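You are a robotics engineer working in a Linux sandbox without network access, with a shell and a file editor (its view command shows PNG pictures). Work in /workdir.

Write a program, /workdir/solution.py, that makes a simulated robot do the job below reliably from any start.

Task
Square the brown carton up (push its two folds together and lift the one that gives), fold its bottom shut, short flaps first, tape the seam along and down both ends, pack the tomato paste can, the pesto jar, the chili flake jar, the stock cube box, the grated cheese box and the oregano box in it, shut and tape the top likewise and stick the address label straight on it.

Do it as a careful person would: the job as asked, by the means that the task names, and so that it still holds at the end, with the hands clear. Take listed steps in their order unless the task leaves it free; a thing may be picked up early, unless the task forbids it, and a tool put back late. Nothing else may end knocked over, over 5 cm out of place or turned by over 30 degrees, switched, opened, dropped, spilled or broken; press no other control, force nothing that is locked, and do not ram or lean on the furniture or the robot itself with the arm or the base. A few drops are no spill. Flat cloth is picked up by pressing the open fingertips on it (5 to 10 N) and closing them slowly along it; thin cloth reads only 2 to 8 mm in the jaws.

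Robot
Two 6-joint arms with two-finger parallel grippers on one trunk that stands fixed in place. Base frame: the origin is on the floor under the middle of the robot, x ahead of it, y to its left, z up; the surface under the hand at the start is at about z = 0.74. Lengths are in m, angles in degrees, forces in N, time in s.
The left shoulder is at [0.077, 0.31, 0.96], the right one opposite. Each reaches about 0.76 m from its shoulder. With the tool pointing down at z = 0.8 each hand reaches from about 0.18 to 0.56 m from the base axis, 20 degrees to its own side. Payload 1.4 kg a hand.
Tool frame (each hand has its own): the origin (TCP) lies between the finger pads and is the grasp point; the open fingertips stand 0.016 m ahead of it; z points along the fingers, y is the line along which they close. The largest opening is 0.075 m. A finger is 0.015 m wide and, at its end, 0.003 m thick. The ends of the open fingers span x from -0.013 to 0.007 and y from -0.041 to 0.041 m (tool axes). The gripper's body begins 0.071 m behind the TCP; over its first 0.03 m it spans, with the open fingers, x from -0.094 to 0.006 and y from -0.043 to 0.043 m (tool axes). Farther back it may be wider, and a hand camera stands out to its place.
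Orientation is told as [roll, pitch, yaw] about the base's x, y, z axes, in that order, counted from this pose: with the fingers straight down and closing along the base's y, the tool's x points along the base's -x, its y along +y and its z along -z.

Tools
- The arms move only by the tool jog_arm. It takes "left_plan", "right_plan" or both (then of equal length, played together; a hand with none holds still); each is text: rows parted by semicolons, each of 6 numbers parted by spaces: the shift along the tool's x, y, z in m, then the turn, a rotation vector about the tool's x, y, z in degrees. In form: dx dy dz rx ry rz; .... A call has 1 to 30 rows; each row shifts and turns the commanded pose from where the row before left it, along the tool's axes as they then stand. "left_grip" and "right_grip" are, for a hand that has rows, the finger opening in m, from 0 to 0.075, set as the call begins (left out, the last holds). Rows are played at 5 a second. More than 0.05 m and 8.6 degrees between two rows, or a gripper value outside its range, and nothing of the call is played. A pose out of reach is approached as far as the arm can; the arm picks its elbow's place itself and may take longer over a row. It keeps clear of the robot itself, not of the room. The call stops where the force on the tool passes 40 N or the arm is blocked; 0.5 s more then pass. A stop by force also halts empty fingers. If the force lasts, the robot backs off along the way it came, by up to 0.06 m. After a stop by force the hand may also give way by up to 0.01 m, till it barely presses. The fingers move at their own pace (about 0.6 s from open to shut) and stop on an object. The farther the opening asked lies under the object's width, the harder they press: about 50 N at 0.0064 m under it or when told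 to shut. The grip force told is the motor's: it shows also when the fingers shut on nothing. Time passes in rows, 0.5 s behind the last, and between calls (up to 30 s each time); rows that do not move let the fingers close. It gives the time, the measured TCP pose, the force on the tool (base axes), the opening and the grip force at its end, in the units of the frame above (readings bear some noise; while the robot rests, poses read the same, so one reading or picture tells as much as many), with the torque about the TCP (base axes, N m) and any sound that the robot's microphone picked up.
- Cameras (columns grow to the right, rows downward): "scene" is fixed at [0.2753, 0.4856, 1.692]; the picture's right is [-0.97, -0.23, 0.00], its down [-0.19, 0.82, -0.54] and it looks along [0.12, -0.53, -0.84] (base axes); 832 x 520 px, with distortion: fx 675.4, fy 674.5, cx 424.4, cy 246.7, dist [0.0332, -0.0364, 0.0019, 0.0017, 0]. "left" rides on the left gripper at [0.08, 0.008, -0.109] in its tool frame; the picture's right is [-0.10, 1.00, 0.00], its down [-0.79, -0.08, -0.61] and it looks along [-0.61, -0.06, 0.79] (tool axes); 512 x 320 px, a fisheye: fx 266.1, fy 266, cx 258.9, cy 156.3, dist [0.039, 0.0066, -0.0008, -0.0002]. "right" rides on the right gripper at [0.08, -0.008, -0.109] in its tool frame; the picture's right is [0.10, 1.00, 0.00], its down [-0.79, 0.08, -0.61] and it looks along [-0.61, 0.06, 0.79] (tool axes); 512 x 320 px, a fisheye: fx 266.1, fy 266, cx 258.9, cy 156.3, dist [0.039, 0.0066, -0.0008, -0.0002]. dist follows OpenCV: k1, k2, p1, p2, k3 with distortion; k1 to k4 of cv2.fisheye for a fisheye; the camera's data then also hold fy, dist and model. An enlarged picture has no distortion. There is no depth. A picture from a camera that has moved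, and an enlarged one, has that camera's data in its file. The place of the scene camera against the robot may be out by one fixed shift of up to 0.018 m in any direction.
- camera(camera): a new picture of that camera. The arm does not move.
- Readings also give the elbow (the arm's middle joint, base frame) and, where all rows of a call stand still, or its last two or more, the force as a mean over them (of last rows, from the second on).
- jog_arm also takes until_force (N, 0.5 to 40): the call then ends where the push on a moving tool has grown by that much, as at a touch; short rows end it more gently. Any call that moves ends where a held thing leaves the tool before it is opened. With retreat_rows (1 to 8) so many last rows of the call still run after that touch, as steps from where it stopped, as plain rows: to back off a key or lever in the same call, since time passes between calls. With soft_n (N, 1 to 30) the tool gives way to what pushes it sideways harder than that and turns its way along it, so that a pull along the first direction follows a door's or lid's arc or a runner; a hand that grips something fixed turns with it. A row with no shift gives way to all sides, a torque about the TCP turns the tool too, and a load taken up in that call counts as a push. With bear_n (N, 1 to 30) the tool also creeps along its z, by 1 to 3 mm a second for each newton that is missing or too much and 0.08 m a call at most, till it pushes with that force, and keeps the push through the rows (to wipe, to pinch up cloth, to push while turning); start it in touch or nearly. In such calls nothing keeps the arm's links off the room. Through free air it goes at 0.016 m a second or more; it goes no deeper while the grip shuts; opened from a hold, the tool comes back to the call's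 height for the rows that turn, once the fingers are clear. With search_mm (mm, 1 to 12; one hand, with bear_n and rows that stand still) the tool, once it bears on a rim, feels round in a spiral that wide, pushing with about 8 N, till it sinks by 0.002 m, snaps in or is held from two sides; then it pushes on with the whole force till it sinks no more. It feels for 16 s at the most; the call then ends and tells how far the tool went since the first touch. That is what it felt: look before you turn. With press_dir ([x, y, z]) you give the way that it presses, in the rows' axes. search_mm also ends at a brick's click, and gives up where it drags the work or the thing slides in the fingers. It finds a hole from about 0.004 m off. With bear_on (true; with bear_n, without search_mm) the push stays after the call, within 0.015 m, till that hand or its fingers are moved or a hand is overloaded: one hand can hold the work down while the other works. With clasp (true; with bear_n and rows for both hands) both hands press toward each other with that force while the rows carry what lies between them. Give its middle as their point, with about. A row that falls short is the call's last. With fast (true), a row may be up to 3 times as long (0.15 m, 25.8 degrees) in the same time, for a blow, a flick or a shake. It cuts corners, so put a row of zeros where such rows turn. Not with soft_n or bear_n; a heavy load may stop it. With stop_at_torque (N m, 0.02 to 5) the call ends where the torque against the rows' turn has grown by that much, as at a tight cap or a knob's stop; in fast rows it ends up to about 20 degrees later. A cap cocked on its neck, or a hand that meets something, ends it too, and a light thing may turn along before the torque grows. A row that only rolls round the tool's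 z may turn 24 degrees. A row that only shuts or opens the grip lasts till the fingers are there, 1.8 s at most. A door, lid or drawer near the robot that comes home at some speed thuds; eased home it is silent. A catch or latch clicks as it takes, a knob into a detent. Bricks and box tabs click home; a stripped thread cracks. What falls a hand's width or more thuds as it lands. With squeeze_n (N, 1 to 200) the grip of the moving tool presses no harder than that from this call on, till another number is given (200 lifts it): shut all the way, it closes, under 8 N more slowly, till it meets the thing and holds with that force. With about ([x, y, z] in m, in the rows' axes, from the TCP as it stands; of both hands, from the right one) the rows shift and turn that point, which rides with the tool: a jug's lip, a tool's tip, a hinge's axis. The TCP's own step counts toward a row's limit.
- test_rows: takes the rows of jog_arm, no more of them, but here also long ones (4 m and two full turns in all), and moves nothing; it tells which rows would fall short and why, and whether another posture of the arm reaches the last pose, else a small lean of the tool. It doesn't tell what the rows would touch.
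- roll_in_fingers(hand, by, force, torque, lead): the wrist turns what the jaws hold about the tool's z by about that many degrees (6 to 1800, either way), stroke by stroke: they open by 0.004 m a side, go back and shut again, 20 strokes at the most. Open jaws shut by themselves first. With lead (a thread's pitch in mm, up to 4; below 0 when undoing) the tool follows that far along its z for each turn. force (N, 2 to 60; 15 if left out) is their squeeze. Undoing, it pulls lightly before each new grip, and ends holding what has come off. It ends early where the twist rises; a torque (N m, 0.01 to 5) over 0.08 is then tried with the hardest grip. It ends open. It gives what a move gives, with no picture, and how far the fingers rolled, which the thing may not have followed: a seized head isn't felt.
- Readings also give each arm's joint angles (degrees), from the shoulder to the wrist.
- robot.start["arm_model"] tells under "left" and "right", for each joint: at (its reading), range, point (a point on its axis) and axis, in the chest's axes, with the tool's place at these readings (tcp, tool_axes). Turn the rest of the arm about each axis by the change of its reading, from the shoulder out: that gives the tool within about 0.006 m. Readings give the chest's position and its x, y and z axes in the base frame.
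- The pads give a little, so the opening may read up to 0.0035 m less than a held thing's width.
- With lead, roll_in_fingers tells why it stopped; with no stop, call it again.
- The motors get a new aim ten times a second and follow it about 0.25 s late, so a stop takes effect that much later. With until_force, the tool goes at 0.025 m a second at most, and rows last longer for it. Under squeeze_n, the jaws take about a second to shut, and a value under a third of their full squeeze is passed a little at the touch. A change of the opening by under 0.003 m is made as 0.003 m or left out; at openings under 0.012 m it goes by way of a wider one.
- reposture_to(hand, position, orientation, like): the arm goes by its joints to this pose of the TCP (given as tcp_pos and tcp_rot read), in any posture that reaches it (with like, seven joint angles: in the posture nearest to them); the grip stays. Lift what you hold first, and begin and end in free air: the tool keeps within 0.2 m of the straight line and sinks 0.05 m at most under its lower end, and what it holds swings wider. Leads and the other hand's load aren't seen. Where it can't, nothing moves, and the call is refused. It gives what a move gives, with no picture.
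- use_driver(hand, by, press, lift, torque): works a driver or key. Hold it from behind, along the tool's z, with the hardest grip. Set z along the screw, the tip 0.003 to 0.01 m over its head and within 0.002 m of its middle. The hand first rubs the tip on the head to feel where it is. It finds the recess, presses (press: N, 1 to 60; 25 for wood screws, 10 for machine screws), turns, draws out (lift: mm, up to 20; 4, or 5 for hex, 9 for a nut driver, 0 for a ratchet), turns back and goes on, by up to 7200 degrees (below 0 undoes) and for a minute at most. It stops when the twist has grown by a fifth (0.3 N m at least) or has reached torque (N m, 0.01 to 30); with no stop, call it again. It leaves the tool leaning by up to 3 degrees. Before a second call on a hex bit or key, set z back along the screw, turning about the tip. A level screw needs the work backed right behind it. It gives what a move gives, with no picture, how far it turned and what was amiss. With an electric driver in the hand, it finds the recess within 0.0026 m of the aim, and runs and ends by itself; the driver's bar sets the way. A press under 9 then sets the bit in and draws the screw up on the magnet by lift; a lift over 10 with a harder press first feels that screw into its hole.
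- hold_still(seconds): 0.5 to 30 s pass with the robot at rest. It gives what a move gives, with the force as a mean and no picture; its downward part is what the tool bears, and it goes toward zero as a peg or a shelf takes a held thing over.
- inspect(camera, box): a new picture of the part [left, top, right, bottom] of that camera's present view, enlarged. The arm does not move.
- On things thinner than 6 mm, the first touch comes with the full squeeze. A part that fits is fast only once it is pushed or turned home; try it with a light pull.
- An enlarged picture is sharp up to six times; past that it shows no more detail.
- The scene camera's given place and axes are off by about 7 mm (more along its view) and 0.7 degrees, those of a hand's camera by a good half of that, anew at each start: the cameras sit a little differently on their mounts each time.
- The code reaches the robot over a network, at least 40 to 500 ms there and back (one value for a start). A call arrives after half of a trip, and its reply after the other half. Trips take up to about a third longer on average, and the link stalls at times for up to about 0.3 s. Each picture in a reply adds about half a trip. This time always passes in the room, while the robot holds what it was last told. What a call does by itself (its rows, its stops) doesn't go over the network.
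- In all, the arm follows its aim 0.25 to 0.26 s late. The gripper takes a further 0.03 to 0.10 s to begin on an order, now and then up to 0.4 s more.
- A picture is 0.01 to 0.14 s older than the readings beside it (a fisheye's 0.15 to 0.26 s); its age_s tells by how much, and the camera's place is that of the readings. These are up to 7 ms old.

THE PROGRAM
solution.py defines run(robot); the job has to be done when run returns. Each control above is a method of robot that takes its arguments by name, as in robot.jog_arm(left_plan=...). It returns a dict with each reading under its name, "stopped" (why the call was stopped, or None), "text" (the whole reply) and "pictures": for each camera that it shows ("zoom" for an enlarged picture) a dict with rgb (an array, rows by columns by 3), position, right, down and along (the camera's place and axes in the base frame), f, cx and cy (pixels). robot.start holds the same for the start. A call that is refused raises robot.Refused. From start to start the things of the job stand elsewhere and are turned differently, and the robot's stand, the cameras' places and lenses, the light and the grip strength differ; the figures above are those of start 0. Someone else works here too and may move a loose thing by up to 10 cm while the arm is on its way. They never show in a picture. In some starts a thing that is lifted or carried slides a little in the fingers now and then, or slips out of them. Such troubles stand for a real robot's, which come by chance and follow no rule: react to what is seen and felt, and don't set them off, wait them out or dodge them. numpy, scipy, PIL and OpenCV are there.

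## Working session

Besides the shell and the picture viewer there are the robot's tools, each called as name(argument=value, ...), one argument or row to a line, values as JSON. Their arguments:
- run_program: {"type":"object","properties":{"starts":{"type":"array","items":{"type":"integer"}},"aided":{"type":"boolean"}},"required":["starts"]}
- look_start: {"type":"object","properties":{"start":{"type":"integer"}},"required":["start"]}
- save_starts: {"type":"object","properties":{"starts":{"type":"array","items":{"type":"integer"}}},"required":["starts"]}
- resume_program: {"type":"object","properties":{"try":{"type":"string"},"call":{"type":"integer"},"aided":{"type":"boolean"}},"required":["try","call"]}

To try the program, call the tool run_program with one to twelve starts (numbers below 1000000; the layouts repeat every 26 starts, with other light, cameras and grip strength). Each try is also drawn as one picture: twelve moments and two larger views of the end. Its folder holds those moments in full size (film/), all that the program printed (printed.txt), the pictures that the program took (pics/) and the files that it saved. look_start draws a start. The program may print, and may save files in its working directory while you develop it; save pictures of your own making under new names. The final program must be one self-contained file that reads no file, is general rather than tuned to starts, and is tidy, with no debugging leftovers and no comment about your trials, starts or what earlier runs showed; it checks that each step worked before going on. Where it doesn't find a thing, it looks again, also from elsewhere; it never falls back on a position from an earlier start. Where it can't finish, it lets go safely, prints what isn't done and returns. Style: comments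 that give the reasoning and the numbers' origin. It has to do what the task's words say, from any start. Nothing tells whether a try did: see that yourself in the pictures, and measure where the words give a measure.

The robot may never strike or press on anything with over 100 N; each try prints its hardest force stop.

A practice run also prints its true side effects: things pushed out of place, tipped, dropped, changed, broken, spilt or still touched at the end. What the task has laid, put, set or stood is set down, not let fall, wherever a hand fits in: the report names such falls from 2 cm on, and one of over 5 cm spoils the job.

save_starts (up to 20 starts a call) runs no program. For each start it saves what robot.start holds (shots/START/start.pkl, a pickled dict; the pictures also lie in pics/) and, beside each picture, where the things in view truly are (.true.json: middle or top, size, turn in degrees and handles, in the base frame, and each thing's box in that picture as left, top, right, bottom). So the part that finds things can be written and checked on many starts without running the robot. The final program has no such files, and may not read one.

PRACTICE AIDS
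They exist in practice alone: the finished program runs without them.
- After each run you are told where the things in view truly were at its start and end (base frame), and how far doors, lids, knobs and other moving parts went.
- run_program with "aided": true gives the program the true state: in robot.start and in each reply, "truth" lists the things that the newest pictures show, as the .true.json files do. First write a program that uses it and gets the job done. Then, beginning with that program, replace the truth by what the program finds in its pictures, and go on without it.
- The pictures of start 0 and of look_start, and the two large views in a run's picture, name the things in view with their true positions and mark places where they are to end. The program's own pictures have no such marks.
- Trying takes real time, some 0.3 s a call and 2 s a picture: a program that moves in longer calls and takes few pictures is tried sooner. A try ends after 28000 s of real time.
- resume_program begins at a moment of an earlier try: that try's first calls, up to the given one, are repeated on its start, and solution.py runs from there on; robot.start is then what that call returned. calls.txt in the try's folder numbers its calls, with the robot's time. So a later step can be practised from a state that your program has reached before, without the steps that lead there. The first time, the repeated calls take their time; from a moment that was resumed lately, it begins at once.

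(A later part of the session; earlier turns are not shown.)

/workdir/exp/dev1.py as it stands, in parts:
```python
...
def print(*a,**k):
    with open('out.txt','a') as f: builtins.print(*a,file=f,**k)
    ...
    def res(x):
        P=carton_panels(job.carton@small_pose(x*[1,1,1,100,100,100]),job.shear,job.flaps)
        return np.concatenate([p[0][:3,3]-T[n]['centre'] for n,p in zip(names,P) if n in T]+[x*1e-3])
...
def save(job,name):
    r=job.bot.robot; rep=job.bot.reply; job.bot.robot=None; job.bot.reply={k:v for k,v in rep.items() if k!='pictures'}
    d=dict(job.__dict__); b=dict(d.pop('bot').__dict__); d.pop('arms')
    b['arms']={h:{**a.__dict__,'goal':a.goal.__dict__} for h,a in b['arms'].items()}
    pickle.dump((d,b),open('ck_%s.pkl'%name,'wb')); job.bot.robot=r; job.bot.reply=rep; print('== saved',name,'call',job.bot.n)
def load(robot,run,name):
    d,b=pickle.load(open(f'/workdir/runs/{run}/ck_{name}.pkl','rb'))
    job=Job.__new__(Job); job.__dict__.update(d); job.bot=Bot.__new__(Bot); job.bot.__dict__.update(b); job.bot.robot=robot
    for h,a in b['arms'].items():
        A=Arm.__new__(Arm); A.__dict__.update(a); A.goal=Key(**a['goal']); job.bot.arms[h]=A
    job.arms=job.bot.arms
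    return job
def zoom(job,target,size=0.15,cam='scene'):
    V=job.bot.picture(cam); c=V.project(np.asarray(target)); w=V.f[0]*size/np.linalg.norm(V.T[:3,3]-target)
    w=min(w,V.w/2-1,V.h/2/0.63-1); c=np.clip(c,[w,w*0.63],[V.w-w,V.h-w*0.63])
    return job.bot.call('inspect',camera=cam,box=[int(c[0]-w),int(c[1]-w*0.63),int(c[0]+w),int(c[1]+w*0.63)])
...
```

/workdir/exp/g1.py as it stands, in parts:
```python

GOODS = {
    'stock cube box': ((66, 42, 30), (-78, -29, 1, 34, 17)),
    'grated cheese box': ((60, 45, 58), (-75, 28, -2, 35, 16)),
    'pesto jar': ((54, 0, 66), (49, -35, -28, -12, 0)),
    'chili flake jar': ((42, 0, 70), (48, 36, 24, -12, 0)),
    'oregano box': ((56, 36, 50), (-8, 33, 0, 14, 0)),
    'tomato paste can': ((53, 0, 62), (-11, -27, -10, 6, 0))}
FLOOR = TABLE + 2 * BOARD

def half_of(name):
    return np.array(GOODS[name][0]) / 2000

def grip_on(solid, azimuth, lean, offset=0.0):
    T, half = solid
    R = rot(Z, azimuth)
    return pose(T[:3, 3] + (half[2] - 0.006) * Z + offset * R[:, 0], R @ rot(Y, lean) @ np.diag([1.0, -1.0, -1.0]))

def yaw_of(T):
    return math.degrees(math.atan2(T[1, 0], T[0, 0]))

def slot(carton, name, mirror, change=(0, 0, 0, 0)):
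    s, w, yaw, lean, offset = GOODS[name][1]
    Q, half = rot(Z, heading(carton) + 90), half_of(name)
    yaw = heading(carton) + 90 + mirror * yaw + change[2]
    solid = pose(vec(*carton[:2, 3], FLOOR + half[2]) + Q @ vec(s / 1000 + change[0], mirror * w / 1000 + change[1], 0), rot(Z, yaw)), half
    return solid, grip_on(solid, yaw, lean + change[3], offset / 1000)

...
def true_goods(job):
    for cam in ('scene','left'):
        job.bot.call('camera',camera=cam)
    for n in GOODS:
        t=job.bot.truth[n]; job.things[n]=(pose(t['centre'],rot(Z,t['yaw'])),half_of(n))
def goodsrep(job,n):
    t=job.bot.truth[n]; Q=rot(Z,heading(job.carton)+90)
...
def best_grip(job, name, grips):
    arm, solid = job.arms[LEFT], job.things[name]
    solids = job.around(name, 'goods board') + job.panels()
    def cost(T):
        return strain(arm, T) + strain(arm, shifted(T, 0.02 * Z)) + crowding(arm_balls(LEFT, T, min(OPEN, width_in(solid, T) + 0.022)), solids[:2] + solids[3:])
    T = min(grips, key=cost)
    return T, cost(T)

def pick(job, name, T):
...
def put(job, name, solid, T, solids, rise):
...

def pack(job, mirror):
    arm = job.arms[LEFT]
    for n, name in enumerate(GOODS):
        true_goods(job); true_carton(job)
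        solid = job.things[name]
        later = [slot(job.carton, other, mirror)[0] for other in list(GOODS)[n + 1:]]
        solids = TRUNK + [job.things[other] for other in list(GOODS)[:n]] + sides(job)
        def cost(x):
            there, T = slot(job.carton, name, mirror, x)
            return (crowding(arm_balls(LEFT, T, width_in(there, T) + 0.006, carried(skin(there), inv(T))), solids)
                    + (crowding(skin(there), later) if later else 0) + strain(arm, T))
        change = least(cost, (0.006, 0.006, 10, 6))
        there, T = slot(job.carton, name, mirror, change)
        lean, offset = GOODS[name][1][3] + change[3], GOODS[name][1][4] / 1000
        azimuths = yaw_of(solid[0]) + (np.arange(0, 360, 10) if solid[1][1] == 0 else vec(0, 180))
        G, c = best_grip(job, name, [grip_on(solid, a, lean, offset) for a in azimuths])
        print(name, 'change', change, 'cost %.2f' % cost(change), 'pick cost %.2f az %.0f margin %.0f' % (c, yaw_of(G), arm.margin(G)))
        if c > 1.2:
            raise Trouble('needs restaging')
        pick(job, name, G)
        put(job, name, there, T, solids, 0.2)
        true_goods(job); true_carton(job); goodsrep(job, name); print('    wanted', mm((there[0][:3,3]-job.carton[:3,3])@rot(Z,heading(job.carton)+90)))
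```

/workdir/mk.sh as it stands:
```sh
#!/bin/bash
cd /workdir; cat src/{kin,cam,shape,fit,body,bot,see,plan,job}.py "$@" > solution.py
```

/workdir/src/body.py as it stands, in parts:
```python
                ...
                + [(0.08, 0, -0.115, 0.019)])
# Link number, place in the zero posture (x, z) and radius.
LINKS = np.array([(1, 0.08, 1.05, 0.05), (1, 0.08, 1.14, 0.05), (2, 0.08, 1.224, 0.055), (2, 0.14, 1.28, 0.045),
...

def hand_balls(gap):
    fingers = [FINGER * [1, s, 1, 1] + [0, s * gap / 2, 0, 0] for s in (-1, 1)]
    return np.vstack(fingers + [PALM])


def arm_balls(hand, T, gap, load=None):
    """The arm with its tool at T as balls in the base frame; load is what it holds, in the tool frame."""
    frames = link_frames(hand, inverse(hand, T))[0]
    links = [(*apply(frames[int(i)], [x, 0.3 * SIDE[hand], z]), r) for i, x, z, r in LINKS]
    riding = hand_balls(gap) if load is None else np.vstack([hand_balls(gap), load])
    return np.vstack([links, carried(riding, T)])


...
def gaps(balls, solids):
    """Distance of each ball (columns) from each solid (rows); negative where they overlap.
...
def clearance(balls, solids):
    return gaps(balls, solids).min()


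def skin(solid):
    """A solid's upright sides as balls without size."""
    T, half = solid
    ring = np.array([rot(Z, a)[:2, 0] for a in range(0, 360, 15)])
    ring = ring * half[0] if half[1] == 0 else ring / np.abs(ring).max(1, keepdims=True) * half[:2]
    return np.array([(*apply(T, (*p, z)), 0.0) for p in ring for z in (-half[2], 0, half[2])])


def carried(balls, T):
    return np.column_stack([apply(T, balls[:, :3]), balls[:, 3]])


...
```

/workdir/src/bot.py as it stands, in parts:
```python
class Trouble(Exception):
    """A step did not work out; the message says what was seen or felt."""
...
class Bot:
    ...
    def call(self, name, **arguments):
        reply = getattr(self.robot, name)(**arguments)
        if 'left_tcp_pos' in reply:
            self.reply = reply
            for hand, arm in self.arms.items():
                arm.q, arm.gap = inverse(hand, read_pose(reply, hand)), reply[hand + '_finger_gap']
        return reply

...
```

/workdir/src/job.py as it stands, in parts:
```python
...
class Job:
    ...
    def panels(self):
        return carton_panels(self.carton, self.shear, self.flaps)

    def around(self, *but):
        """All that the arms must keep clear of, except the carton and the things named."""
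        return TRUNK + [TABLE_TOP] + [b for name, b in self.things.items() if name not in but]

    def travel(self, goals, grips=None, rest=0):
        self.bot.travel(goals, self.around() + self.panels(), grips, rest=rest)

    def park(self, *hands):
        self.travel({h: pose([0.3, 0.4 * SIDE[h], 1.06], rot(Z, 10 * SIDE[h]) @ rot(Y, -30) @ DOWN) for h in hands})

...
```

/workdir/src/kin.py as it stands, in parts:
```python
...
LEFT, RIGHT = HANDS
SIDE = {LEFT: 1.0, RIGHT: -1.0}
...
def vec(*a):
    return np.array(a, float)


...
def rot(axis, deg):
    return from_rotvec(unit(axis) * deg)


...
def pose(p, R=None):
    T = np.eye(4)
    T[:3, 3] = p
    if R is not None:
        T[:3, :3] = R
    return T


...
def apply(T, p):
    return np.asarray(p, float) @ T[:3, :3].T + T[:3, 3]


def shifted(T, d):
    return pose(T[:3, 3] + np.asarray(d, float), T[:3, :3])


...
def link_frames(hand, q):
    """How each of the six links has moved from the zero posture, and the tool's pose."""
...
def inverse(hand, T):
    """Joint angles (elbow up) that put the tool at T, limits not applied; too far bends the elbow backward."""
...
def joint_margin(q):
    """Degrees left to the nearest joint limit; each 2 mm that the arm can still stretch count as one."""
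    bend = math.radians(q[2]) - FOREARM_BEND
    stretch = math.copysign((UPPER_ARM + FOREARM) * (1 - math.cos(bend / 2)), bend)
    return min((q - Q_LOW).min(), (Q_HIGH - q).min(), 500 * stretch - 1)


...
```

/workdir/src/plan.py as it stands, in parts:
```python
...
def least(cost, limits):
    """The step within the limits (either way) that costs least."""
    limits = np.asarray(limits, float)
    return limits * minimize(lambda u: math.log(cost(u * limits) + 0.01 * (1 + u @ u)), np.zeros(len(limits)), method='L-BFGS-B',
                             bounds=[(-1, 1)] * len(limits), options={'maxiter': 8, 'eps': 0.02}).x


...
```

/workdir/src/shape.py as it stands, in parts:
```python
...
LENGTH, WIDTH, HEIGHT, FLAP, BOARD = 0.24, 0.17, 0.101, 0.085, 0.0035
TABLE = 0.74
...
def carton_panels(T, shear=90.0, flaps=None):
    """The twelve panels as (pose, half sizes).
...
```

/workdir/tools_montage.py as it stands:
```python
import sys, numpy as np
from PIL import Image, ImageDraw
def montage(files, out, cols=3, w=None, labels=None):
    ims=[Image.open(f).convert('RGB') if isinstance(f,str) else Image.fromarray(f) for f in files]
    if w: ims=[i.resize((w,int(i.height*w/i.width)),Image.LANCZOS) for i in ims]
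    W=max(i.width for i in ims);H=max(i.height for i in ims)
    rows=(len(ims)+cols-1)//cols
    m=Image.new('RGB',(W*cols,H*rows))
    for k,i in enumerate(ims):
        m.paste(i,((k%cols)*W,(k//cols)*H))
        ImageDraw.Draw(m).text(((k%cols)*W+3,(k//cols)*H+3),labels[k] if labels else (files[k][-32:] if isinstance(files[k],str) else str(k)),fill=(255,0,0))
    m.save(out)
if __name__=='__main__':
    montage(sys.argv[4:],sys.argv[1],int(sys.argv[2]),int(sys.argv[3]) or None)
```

View /workdir/tmp/m.png

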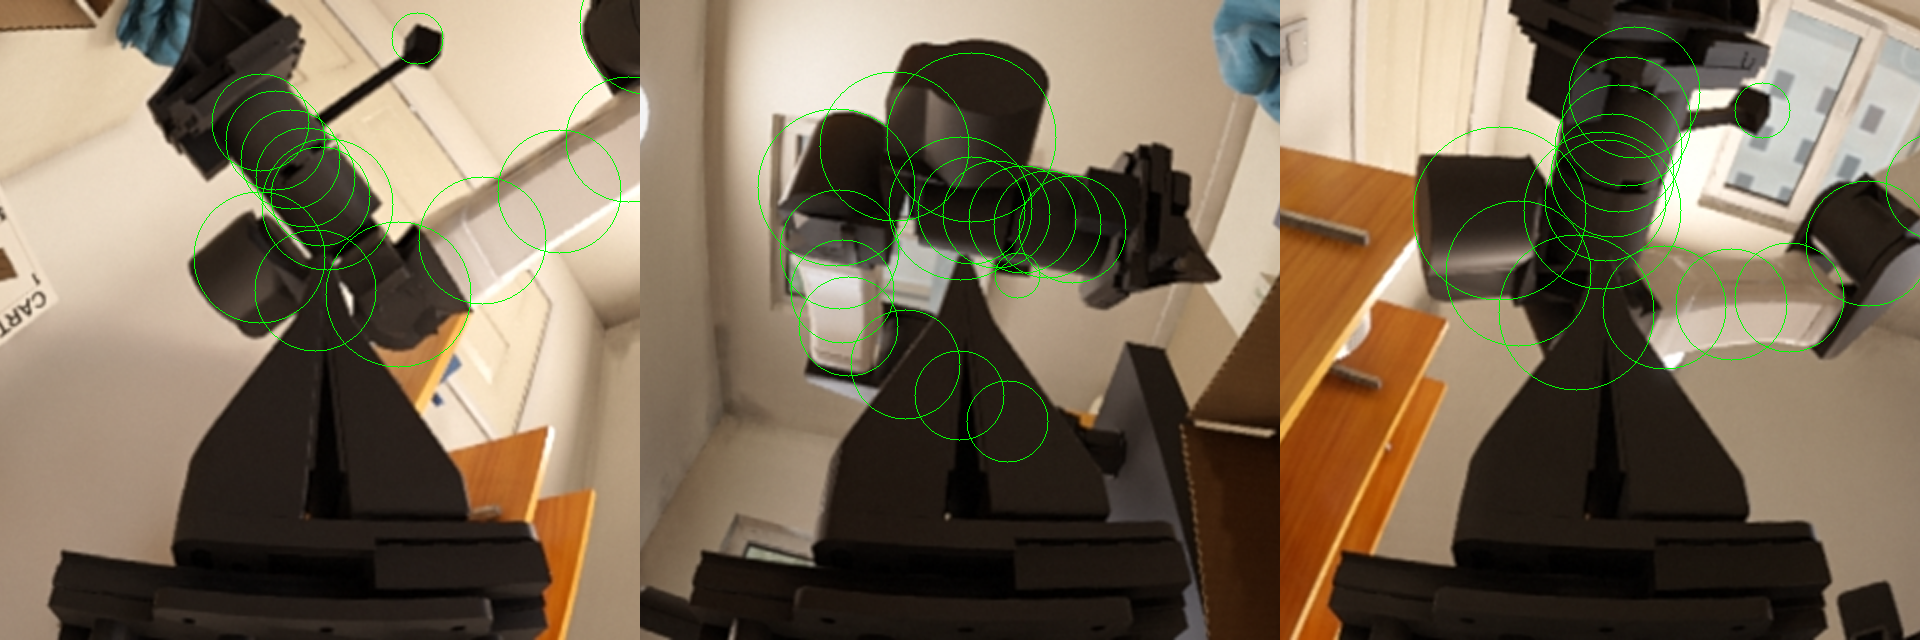

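```bash
cd /workdir; python3 - <<'E'
s=open('src/body.py').read()
old=s[s.index('# Link number'):s.index('def hand_balls')]
new='''# Link number, place in the zero posture (y from the arm's plane) and radius; last the wrist motor's flat end.
LINKS = np.array([(1, 0.08, 0, 1.05, 0.05), (1, 0.08, 0, 1.14, 0.05), (2, 0.08, 0, 1.224, 0.055), (2, 0.14, 0, 1.28, 0.045),
                  (2, 0.2, 0, 1.284, 0.042), (2, 0.26, 0, 1.284, 0.042), (3, 0.325, 0, 1.284, 0.048), (3, 0.36, 0, 1.32, 0.035),
                  (4, 0.399, 0, 1.284, 0.036), (3, 0.399, 0, 1.325, 0.032), (3, 0.399, 0, 1.345, 0.032)]
                 + [(3, *(rot(Z, a) @ vec(0.021, 0, 0) + (0.399, 0, 1.365)), 0.012) for a in range(0, 360, 45)])


'''
s=s.replace(old,new)
s=s.replace('''    frames = link_frames(hand, inverse(hand, T))[0]
    links = [(*apply(frames[int(i)], [x, 0.3 * SIDE[hand], z]), r) for i, x, z, r in LINKS]
''','''    frames = np.array(link_frames(hand, inverse(hand, T))[0])[LINKS[:, 0].astype(int)]
    places = np.einsum('nij,nj->ni', frames[:, :3, :3], LINKS[:, 1:4] + 0.3 * SIDE[hand] * Y) + frames[:, :3, 3]
    links = np.column_stack([places, LINKS[:, 4]])
''')
open('src/body.py','w').write(s)
E
cat > tmp/pack4.py <<'E'
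import os; os.environ['OMP_NUM_THREADS']='1'; os.environ['OPENBLAS_NUM_THREADS']='1'
exec(open('/workdir/dev.py').read())
import time, functools
NAMES=['can','pesto','chili','stock','cheese','oreg']
HF=np.array([[53,0,62],[54,0,66],[42,0,70],[66,42,30],[60,45,58],[56,36,50]])/2000
SECS=float(sys.argv[1]); seed=int(sys.argv[2])
def standing(x,y,phi): return pose([x,y,TABLE+0.0523],rot(Z,phi)@np.column_stack([Y,-X,Z]))
CS=[(0.365,-0.06,-18),(0.42,0.08,0)]
WL=[[p for i,p in enumerate(carton_panels(standing(*c))) if i%3!=1] for c in CS]
SK=[skin((np.eye(4),h)) for h in HF]
@functools.lru_cache(2000)
def item(i,v):
    s,w,yaw,lean,off=v; h=HF[i]; R=rot(Z,yaw); P=pose([s,w,0.747+h[2]],R)
    T=pose(P[:3,3]+(h[2]-0.004)*Z+off*R[:,0],R@rot(Y,lean)@np.diag([1.,-1,-1])); gap=2*(h[1] or h[0])+0.006
    out=[]
    for k,(c,W) in enumerate(zip(CS,WL)):
        F=pose([c[0],c[1],0],rot(Z,c[2]+90)); b=arm_balls(LEFT,F@T,gap)
        out+=list((gaps(b if k==0 else b[:len(LINKS)],W).min(1)+0.002).reshape(4,2).min(1)); out.append(joint_margin(inverse(LEFT,F@T))/1000-0.002)
    sk=carried(SK[i],P); out+=[0.12-np.abs(sk[:,0]).max(),0.085-np.abs(sk[:,1]).max()]
    return out,(P,h),sk,carried(hand_balls(gap),T)
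@functools.lru_cache(4000)
def pair(i,v,j,u):
    a,b=item(i,v),item(j,u); return [clearance(a[2],[b[1]]),clearance(a[3],[b[1]])]
def cons(V,order):
    V=[tuple(v) for v in V]; out=[]
    for n,i in enumerate(order):
        out+=item(i,V[i])[0]
        for j in order[:n]: out+=pair(i,V[i],j,V[j])
    return np.array(out)
S=np.array([0.01,0.01,6,6,0.01])
def solve(rng):
    first=[[3,4],[3,4],[3,4],[5,4],[4,5],[3,5]][rng.integers(6)]
    order=first+list(rng.permutation([i for i in range(6) if i not in first]))
    sg=rng.choice([-1,1],3); slots=np.array([[-0.075,-0.03*sg[0]],[-0.075,0.03*sg[0]],[0.05,0.033*sg[1]],[0.05,-0.033*sg[1]],[-0.01,-0.03*sg[2]],[-0.01,0.03*sg[2]]])
    V=np.zeros((6,5))
    for n,i in enumerate(order): V[i]=[*(slots[n]+rng.normal(size=2)*0.003),rng.normal()*4+(slots[n,1]*500 if n in(2,3) and i<3 else 0),[30,30,-10,-10,6,6][n],0.012*(n<2)]
    b=[]
    for i in range(6):
        o=0.001 if i<3 else HF[i,0]-0.015
        b+=[(-10,10),(-7,7),(-7,7),(-20/6,35/6),(-o*100,o*100)]
    r=minimize(lambda x:-x[-1],np.r_[(V/S).ravel(),0],jac=lambda x:np.r_[np.zeros(30),-1.0],bounds=b+[(-5,5)],constraints={'type':'ineq','fun':lambda x:cons(x[:-1].reshape(6,5)*S,order)*100-x[-1]},method='SLSQP',options={'maxiter':25,'eps':1e-3})
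    V=r.x[:-1].reshape(6,5)*S
    return cons(V,order).min(),order,V
rng=np.random.default_rng(seed); t=time.time(); res=[]
while time.time()-t<SECS: res.append(solve(rng))
res.sort(key=lambda r:-r[0]); print(len(res),'tries',[float(round(r[0]*1000,1)) for r in res[:8]])
for m,order,V in res[:2]+[r for r in res if r[1][0]!=3][:1]:
  print('%.1f'%(m*1000),'; '.join('%s %.0f %.0f y%.0f l%.0f o%.0f'%(NAMES[i],V[i,0]*1000,V[i,1]*1000,V[i,2],V[i,3],V[i,4]*1000) for i in order))
E
python3 tmp/pack4.py 400 0 > tmp/p1.txt & python3 tmp/pack4.py 400 1 > tmp/p2.txt; wait; cat tmp/p1.txt tmp/p2.txt
```

```text
546 tries [10.1, 10.1, 10.0, 9.9, 9.8, 9.5, 9.4, 9.2]
10.1 stock -68 -32 y13 l35 o18; cheese -73 30 y-4 l35 o15; pesto 73 -43 y-35 l-20 o-1; can 45 30 y16 l-13 o-1; oreg 6 -29 y2 l8 o-8; chili -12 27 y-3 l6 o0
10.1 stock -71 -32 y13 l35 o18; cheese -72 31 y-6 l35 o15; pesto 74 -43 y-36 l-20 o-1; can 46 30 y17 l-13 o-1; oreg 3 -28 y3 l7 o-3; chili -11 27 y-1 l6 o0
7.7 cheese -74 -35 y7 l35 o15; oreg -73 35 y-3 l35 o13; can 64 -43 y-36 l-20 o-1; pesto 63 32 y15 l-17 o-1; stock -4 32 y-4 l9 o3; chili -10 -24 y-3 l8 o1
560 tries [10.1, 10.0, 9.9, 9.9, 9.8, 9.5, 9.3, 9.3]
10.1 stock -70 -32 y13 l35 o18; cheese -73 30 y-4 l35 o15; can 69 -42 y-33 l-20 o-1; pesto 46 30 y18 l-12 o-1; oreg 4 -28 y3 l7 o-4; chili -12 27 y-4 l6 o-0
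10.0 stock -70 -32 y13 l35 o18; cheese -73 30 y-4 l35 o15; can 69 -42 y-34 l-20 o-1; pesto 45 30 y18 l-12 o-1; oreg 4 -29 y3 l8 o-7; chili -13 28 y5 l6 o0
7.8 cheese -74 -35 y7 l35 o15; oreg -74 35 y-3 l35 o13; can 50 -33 y-26 l-12 o-1; chili 59 39 y22 l-14 o-1; stock -4 32 y-4 l9 o3; pesto -10 -24 y-3 l7 o1
```

```bash
cd /workdir; python3 - <<'E'
s=open('exp/g1.py').read()
a=s.index('GOODS = {'); b=s.index('FLOOR =')
s=s[:a]+'''GOODS = {
    'stock cube box': ((66, 42, 30), (-70, -32, 13, 35, 18)),
    'grated cheese box': ((60, 45, 58), (-73, 30, -4, 35, 15)),
    'tomato paste can': ((53, 0, 62), (69, -42, -33, -20, 0)),
    'pesto jar': ((54, 0, 66), (46, 30, 18, -12, 0)),
    'oregano box': ((56, 36, 50), (4, -28, 3, 7, -4)),
    'chili flake jar': ((42, 0, 70), (-12, 27, -3, 6, 0))}
'''+s[b:]
s=s.replace('(half[2] - 0.006) * Z','(half[2] - 0.005) * Z')
s=s.replace('''def slot(carton, name, mirror, change=(0, 0, 0, 0)):
''','''def slot(job, name, change=(0, 0, 0, 0)):
    carton = job.carton @ pose([-WIDTH / 2 * math.cos(math.radians(job.shear)), 0, 0])
''').replace('mirror * ','').replace('slot(job.carton, other, mirror)','slot(job, other)').replace('slot(job.carton, name, mirror, ','slot(job, name, ').replace('def pack(job, mirror)','def pack(job)')
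s=s.replace("least(cost, (0.006, 0.006, 10, 6))","least(cost, (0.004, 0.004, 5, 4))")
s=s.replace('''        if c > 1.2:
            raise Trouble('needs restaging')
''','''        if c > 1.0:
            spot = min(vacated, key=lambda p: math.hypot(p[0] - 0.06, p[1] - 0.3))
            grips = [grip_on(solid, yaw_of(solid[0]) + a, l) for a in range(0, 360, 10 if solid[1][1] == 0 else 90) for l in range(0, 46, 5)]
            G, c = best_grip(job, name, grips)
            print('restage cost %.2f' % c, yaw_of(G), G[:3,2])
            pick(job, name, G)
            d = (spot - solid[0][:3, 3]) * [1, 1, 0]
            put(job, name, (shifted(solid[0], d), solid[1]), shifted(G, d), job.around('goods board') + job.panels(), 0.07)
            job.travel({LEFT: shifted(arm.goal.T, 0.03 * Z)}); true_goods(job); solid = job.things[name]
            azimuths = yaw_of(solid[0]) + (np.arange(0, 360, 10) if solid[1][1] == 0 else vec(0, 180))
            G, c = best_grip(job, name, [grip_on(solid, a, lean, offset) for a in azimuths])
            print('then %.2f' % c)
        vacated.append(solid[0][:3, 3])
''').replace("    arm = job.arms[LEFT]\n    for n, name in enumerate(GOODS):","    arm = job.arms[LEFT]; vacated = []\n    for n, name in enumerate(GOODS):")
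s=s.replace('''    for n in GOODS:
        t=job.bot.truth[n];''','''    for n in GOODS:
        if n not in job.bot.now or hasattr(job.bot.robot,'g') and n in job.things: continue
        t=job.bot.truth[n];''').replace("    for cam in ('scene','left'):\n        job.bot.call('camera',camera=cam)\n","    job.bot.call('camera',camera='left'); now=job.bot.now; job.bot.call('camera',camera='scene'); job.bot.now={**now,**job.bot.now}\n")
s=s.replace("def pack(job):\n","def pack(job):\n    for n in GOODS: t=job.bot.truth[n]; job.things[n]=(pose(t['centre'],rot(Z,t['yaw'])),half_of(n))\n")
open('exp/g1.py','w').write(s)
E
cat > exp/f7.py <<'E'
def run(robot):
    job=load(robot,'067_start7','prepack'); bot=job.bot; job.chunk=4
    pack(job)
    job.park(LEFT); true_goods(job); zoom(job,job.carton[:3,3],0.2); save(job,'packed')
E
./mk.sh exp/dev1.py exp/g0.py exp/g1.py exp/f7.py; python3 dry.py 7; sed "s/\['0,0,0'\]//g" tmp/dry/out.txt | grep -v "in carton\|wanted\|^gap" | cut -c1-170
```

```text
dry ok, robot time 190, cpu 29
stock cube box change [ 0.     0.001 -0.527  4.   ] cost 0.92 pick cost 0.05 az 87 margin 20
down [(28, 44), (30, 40), (31, 35), (33, 32), (37, 28), (46, 22), (60, 18), (62, 17), (61, 18), (65, 17), (52, 11)]
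up [(52, 11), (51, 11), (63, 19), (59, 24), (57, 28), (58, 30), (59, 31), (59, 32), (59, 32), (55, 39), (50, 50)]
grated cheese box change [-0.001 -0.001 -1.678  4.   ] cost 1.04 pick cost 0.01 az 92 margin 25
down [(27, 45), (27, 41), (27, 40), (27, 38), (26, 34), (24, 30), (24, 24), (33, 19), (36, 18), (43, 15), (55, 8)]
up [(55, 10), (55, 10), (45, 21), (42, 27), (39, 30), (35, 31), (32, 32), (30, 35), (29, 45), (29, 56), (28, 70)]
tomato paste can change [ 0.004  0.004 -1.714 -4.   ] cost 0.60 pick cost 0.07 az -97 margin 19
down [(26, 45), (26, 37), (25, 36), (25, 34), (24, 32), (24, 28), (24, 26), (26, 25), (28, 24), (32, 22), (33, 13)]
up [(33, 13), (34, 18), (27, 20), (25, 23), (25, 24), (25, 27), (25, 30), (26, 34), (26, 46), (26, 58), (26, 71)]
pesto jar change [-0.001 -0.    -0.011 -1.709] cost 1.78 pick cost 0.01 az -132 margin 29
down [(26, 61), (26, 52), (26, 52), (26, 44), (25, 37), (24, 31), (23, 25), (20, 22), (17, 19), (17, 14), (14, 9)]
up [(14, 7), (10, 7), (15, 15), (21, 21), (23, 24), (24, 30), (25, 37), (26, 45), (26, 54), (26, 64), (26, 76)]
oregano box change [-0.001 -0.     0.838  1.092] cost 1.28 pick cost 0.01 az -94 margin 26
down [(27, 47), (28, 40), (28, 40), (29, 38), (31, 37), (32, 35), (34, 27), (30, 22), (25, 13), (17, 12), (16, 8)]
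up [(16, 8), (20, 16), (22, 22), (26, 26), (29, 32), (29, 39), (29, 42), (28, 47), (28, 50), (27, 60), (27, 75)]
chili flake jar change [-0.    -0.002  0.835  0.602] cost 0.96 pick cost 0.03 az -157 margin 53
down [(26, 57), (27, 53), (27, 51), (27, 44), (26, 38), (25, 33), (24, 27), (21, 11), (19, 10), (20, 10), (30, 10)]
up [(30, 8), (27, 11), (20, 21), (22, 26), (24, 29), (25, 34), (26, 40), (27, 47), (27, 55), (27, 65), (26, 78)]
== saved packed call 381
```

resume_program(
  try="067_start7",
  call=247,
  aided=true,
)

```text
start 7: the program ran to its end; ended at 726 s after 146 calls; force stops 0; side effects: none; picture: runs/068_start7/film.png
truly, at the start (base frame, m): brown carton middle [0.451, -0.115, 0.742], turned -85.0 degrees; tomato paste can middle [0.545, 0.136, 0.78], turned 83.0 degrees; brown carton inside top [0.407, -0.119, 0.828], turned -85.0 degrees; pesto jar middle [0.447, 0.14, 0.782], turned 88.0 degrees; chili flake jar middle [0.349, 0.143, 0.784], turned 93.0 degrees; stock cube box middle [0.548, 0.236, 0.764], turned 87.0 degrees; grated cheese box middle [0.45, 0.24, 0.778], turned 92.0 degrees; oregano box middle [0.352, 0.243, 0.774], turned 86.0 degrees; address label middle [0.608, -0.493, 0.815], turned -89.0 degrees; brown carton front bottom flap middle [0.357, -0.123, 0.742], turned to 0.0 degrees (shut 90.0, open 0.0); brown carton left bottom flap middle [0.358, -0.088, 0.749], turned to 0.0 degrees (shut 90.0, open 0.0); brown carton back bottom flap middle [0.373, -0.293, 0.752], turned to 0.0 degrees (shut 90.0, open 0.0); brown carton left wall middle [0.448, -0.08, 0.749], turned to 2.0 degrees (shut 90.0, open 0.0); brown carton back wall middle [0.467, -0.284, 0.752], turned to 178.0 degrees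 (shut 90.0, open 0.0); brown carton left top flap middle [0.537, -0.072, 0.749], turned to 0.0 degrees (shut 90.0, open 0.0); brown carton front top flap middle [0.544, -0.106, 0.742], turned to 0.0 degrees (shut 90.0, open 0.0)
truly, at the end (base frame, m): brown carton middle [0.448, -0.078, 0.792], turned -104.0 degrees; tomato paste can middle [0.414, 0.001, 0.778], turned -139.0 degrees; brown carton inside top [0.364, -0.057, 0.748], turned -104.0 degrees; pesto jar middle [0.346, -0.009, 0.78], turned -46.0 degrees; chili flake jar middle [0.432, 0.125, 0.784], turned 91.0 degrees; stock cube box middle [0.374, -0.132, 0.762], turned 88.0 degrees; grated cheese box middle [0.317, -0.122, 0.777], turned 70.0 degrees; oregano box middle [0.389, -0.065, 0.769], turned -101.0 degrees; address label middle [0.608, -0.493, 0.815], turned -89.0 degrees; brown carton right top flap middle [0.334, -0.178, 0.883], turned to -0.0 degrees (shut 90.0, open 0.0); brown carton right wall middle [0.333, -0.178, 0.793], turned to 87.7 degrees (shut 90.0, open 0.0); red tape gun middle [0.405, -0.63, 0.778], turned 90.0 degrees; brown carton front top flap middle [0.448, -0.078, 0.886], turned to 0.7 degrees (shut 90.0, open 0.0); brown carton left top flap middle [0.393, 0.058, 0.883], turned to -0.0 degrees (shut 90.0, open 0.0); brown carton back top flap middle [0.279, -0.042, 0.887], turned to 0.8 degrees (shut 90.0, open 0.0); packing board middle [0.403, -0.628, 0.744], turned -90.0 degrees
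truly, parts that move: brown carton front bottom flap turns from 90 (shut) to 0 (open) degrees: 0 at the start, 0 to 90.1 on the way, 90.1 at the end; brown carton left bottom flap turns from 90 (shut) to 0 (open) degrees: 0 at the start, 0 to 89.9 on the way, 89.8 at the end; brown carton back bottom flap turns from 90 (shut) to 0 (open) degrees: 0 at the start, 0 to 89.8 on the way, 89.8 at the end; brown carton left wall turns from 90 (shut) to 0 (open) degrees: 2 at the start, 2 to 87.7 on the way, 87.7 at the end; brown carton back wall turns from 90 (shut) to 0 (open) degrees: 178 at the start, 92.3 to 178 on the way, 92.3 at the end; brown carton left top flap turns from 90 (shut) to 0 (open) degrees: 0 at the start, 0 to 0 on the way, -0 at the end; brown carton front top flap turns from 90 (shut) to 0 (open) degrees: 0 at the start, 0 to 0.7 on the way, 0.7 at the end; brown carton right top flap turns from 90 (shut) to 0 (open) degrees: -0 at the start, -0 to -0 on the way, -0 at the end
```

```bash
cd /workdir; grep -v "^down\|^up" runs/068_start7/out.txt | cut -c1-190; ls runs/068_start7/pics | tail -4
```

```text
true carton 364,-57,793 phi -14.2 moved 0,0,0 [0. 0. 0.] res 0.0006 250 t456 C448,-78,792 y-104 t90 btf=0.8 ftf=0.7 | l d=-1,1,2 | r d=1,0,-2  sh88
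stock cube box change [ 0.     0.001 -0.527  4.   ] cost 0.92 pick cost 0.05 az 87 margin 20
['0,1,2']['0,0,1']['0,0,-1']['0,0,0']['-1,0,0']gap 0.0417 of 0.0420 16.3
['1,0,0']['0,1,2']['1,-1,0']['-1,0,2']['-1,-1,2']gap 0.0417
true carton 364,-57,793 phi -14.2 moved 0,0,0 [-0.  -0.1 -0. ] res 0.0007 270 t495 C448,-78,792 y-104 t90 btf=0.8 ftf=0.7 rbf=89.9 | l d=1,0,-1 | r d=1,0,-2  sh88
    stock cube box in carton -71,-28,-31 foot 0.747 yaw 12 tilt 0 fresh True
    wanted -73,-31,-31
true carton 364,-57,793 phi -14.2 moved 0,0,0 [0. 0. 0.] res 0.0007 273 t495 C448,-78,792 y-104 t90 btf=0.8 ftf=0.7 rbf=89.9 | l d=1,0,-1 | r d=1,0,-2  sh88
grated cheese box change [-0.001 -0.001 -1.905  4.   ] cost 1.04 pick cost 0.01 az 92 margin 25
['-1,1,1']['-1,0,1']['1,0,0']['0,0,1']['0,0,-1']gap 0.0442 of 0.0450 16.1
['1,1,2']['0,-1,-3']['0,1,3']['-1,-1,0']['0,-1,2']gap 0.0442
true carton 364,-57,793 phi -14.2 moved 0,0,0 [0. 0. 0.] res 0.0007 293 t535 C448,-78,792 y-104 t90 btf=0.8 ftf=0.7 rbf=89.9 | l d=0,0,-2 | r d=0,0,-2  sh88
    grated cheese box in carton -75,29,-16 foot 0.747 yaw -6 tilt 0 fresh True
    wanted -78,29,-17
true carton 364,-57,793 phi -14.2 moved 0,0,0 [0. 0. 0.] res 0.0007 296 t535 C448,-78,792 y-104 t90 btf=0.8 ftf=0.7 rbf=89.9 | l d=0,0,-2 | r d=0,0,-2  sh88
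tomato paste can change [ 0.004  0.004 -1.942 -4.   ] cost 0.60 pick cost 0.07 az -97 margin 19
['1,2,3']['0,1,0']['-1,-1,0']['0,0,0']['0,0,0']gap 0.0526 of 0.0530 16.3
['-1,1,1']['0,-1,-1']['0,0,1']['0,0,0']['0,0,1']gap 0.0526
true carton 364,-57,793 phi -14.2 moved 0,0,0 [-0.1 -0.  -0. ] res 0.0008 318 t584 C448,-78,792 y-104 t90 btf=0.8 ftf=0.7 lbf=89.8 | l d=1,1,0 | r d=0,0,-2  sh88
    tomato paste can in carton 68,-34,-15 foot 0.747 yaw -35 tilt 0 fresh True
    wanted 70,-38,-15
true carton 364,-57,793 phi -14.2 moved 0,0,0 [0. 0. 0.] res 0.0008 321 t584 C448,-78,792 y-104 t90 btf=0.8 ftf=0.7 lbf=89.8 | l d=1,1,0 | r d=0,0,-2  sh88
pesto jar change [-0.001  0.    -0.152 -1.647] cost 1.77 pick cost 0.01 az -132 margin 29
['-1,3,2']['0,0,0']['0,-1,0']['1,-1,2']['1,0,-1']gap 0.0533 of 0.0540 16.1
['0,1,3']['-1,0,0']['0,0,0']['0,0,-1']['1,-1,0']gap 0.0533
true carton 364,-57,793 phi -14.2 moved 0,0,0 [0. 0. 0.] res 0.0008 342 t630 C448,-78,792 y-104 t90 btf=0.8 ftf=0.7 lbf=89.8 | l d=-1,2,0 | r d=0,0,-2  sh88
    pesto jar in carton 42,29,-13 foot 0.747 yaw 58 tilt 0 fresh True
    wanted 42,30,-13
true carton 364,-57,793 phi -14.2 moved 0,0,0 [0. 0. 0.] res 0.0008 345 t630 C448,-78,792 y-104 t90 btf=0.8 ftf=0.7 lbf=89.8 | l d=-1,2,0 | r d=0,0,-2  sh88
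oregano box change [-0.001 -0.     1.065  0.851] cost 1.29 pick cost 0.01 az -94 margin 26
['-1,2,1']['0,-1,2']['0,0,0']['0,0,0']['0,0,1']gap 0.0351 of 0.0360 15.9
['2,0,2']['0,0,0']['-1,0,1']['1,0,-1']['0,1,5']gap 0.0351
true carton 364,-57,793 phi -14.2 moved 0,0,0 [ 0.1  0.  -0. ] res 0.0006 365 t675 C448,-78,792 y-104 t90 btf=0.8 ftf=0.7 | l d=0,0,0 | r d=0,0,-2  sh88
    oregano box in carton -2,-27,-24 foot 0.744 yaw 3 tilt 0 fresh True
    wanted -1,-28,-21
true carton 364,-57,793 phi -14.2 moved 0,0,0 [0. 0. 0.] res 0.0006 368 t675 C448,-78,792 y-104 t90 btf=0.8 ftf=0.7 | l d=0,0,0 | r d=0,0,-2  sh88
chili flake jar change [-0.    -0.003  0.905  0.613] cost 0.95 pick cost 0.03 az -157 margin 53
['0,0,1']['1,0,2']['-2,1,0']['1,-1,0']['0,0,-1']gap 0.0000 of 0.0420 28.6
['0,0,4']['-1,1,1']['0,0,-1']['0,0,0']['1,0,-3']gap 0.0000
true carton 364,-57,793 phi -14.2 moved 0,0,0 [0. 0. 0.] res 0.0006 388 t720 C448,-78,792 y-104 t90 btf=0.8 ftf=0.7 | l d=0,1,0 | r d=0,0,-2  sh88
    chili flake jar in carton 193,-22,-9 foot 0.749 yaw 15 tilt 0 fresh True
    wanted -16,24,-11
== saved packed call 393
453_scene.json
453_scene.png
454_zoom.json
454_zoom.png
```

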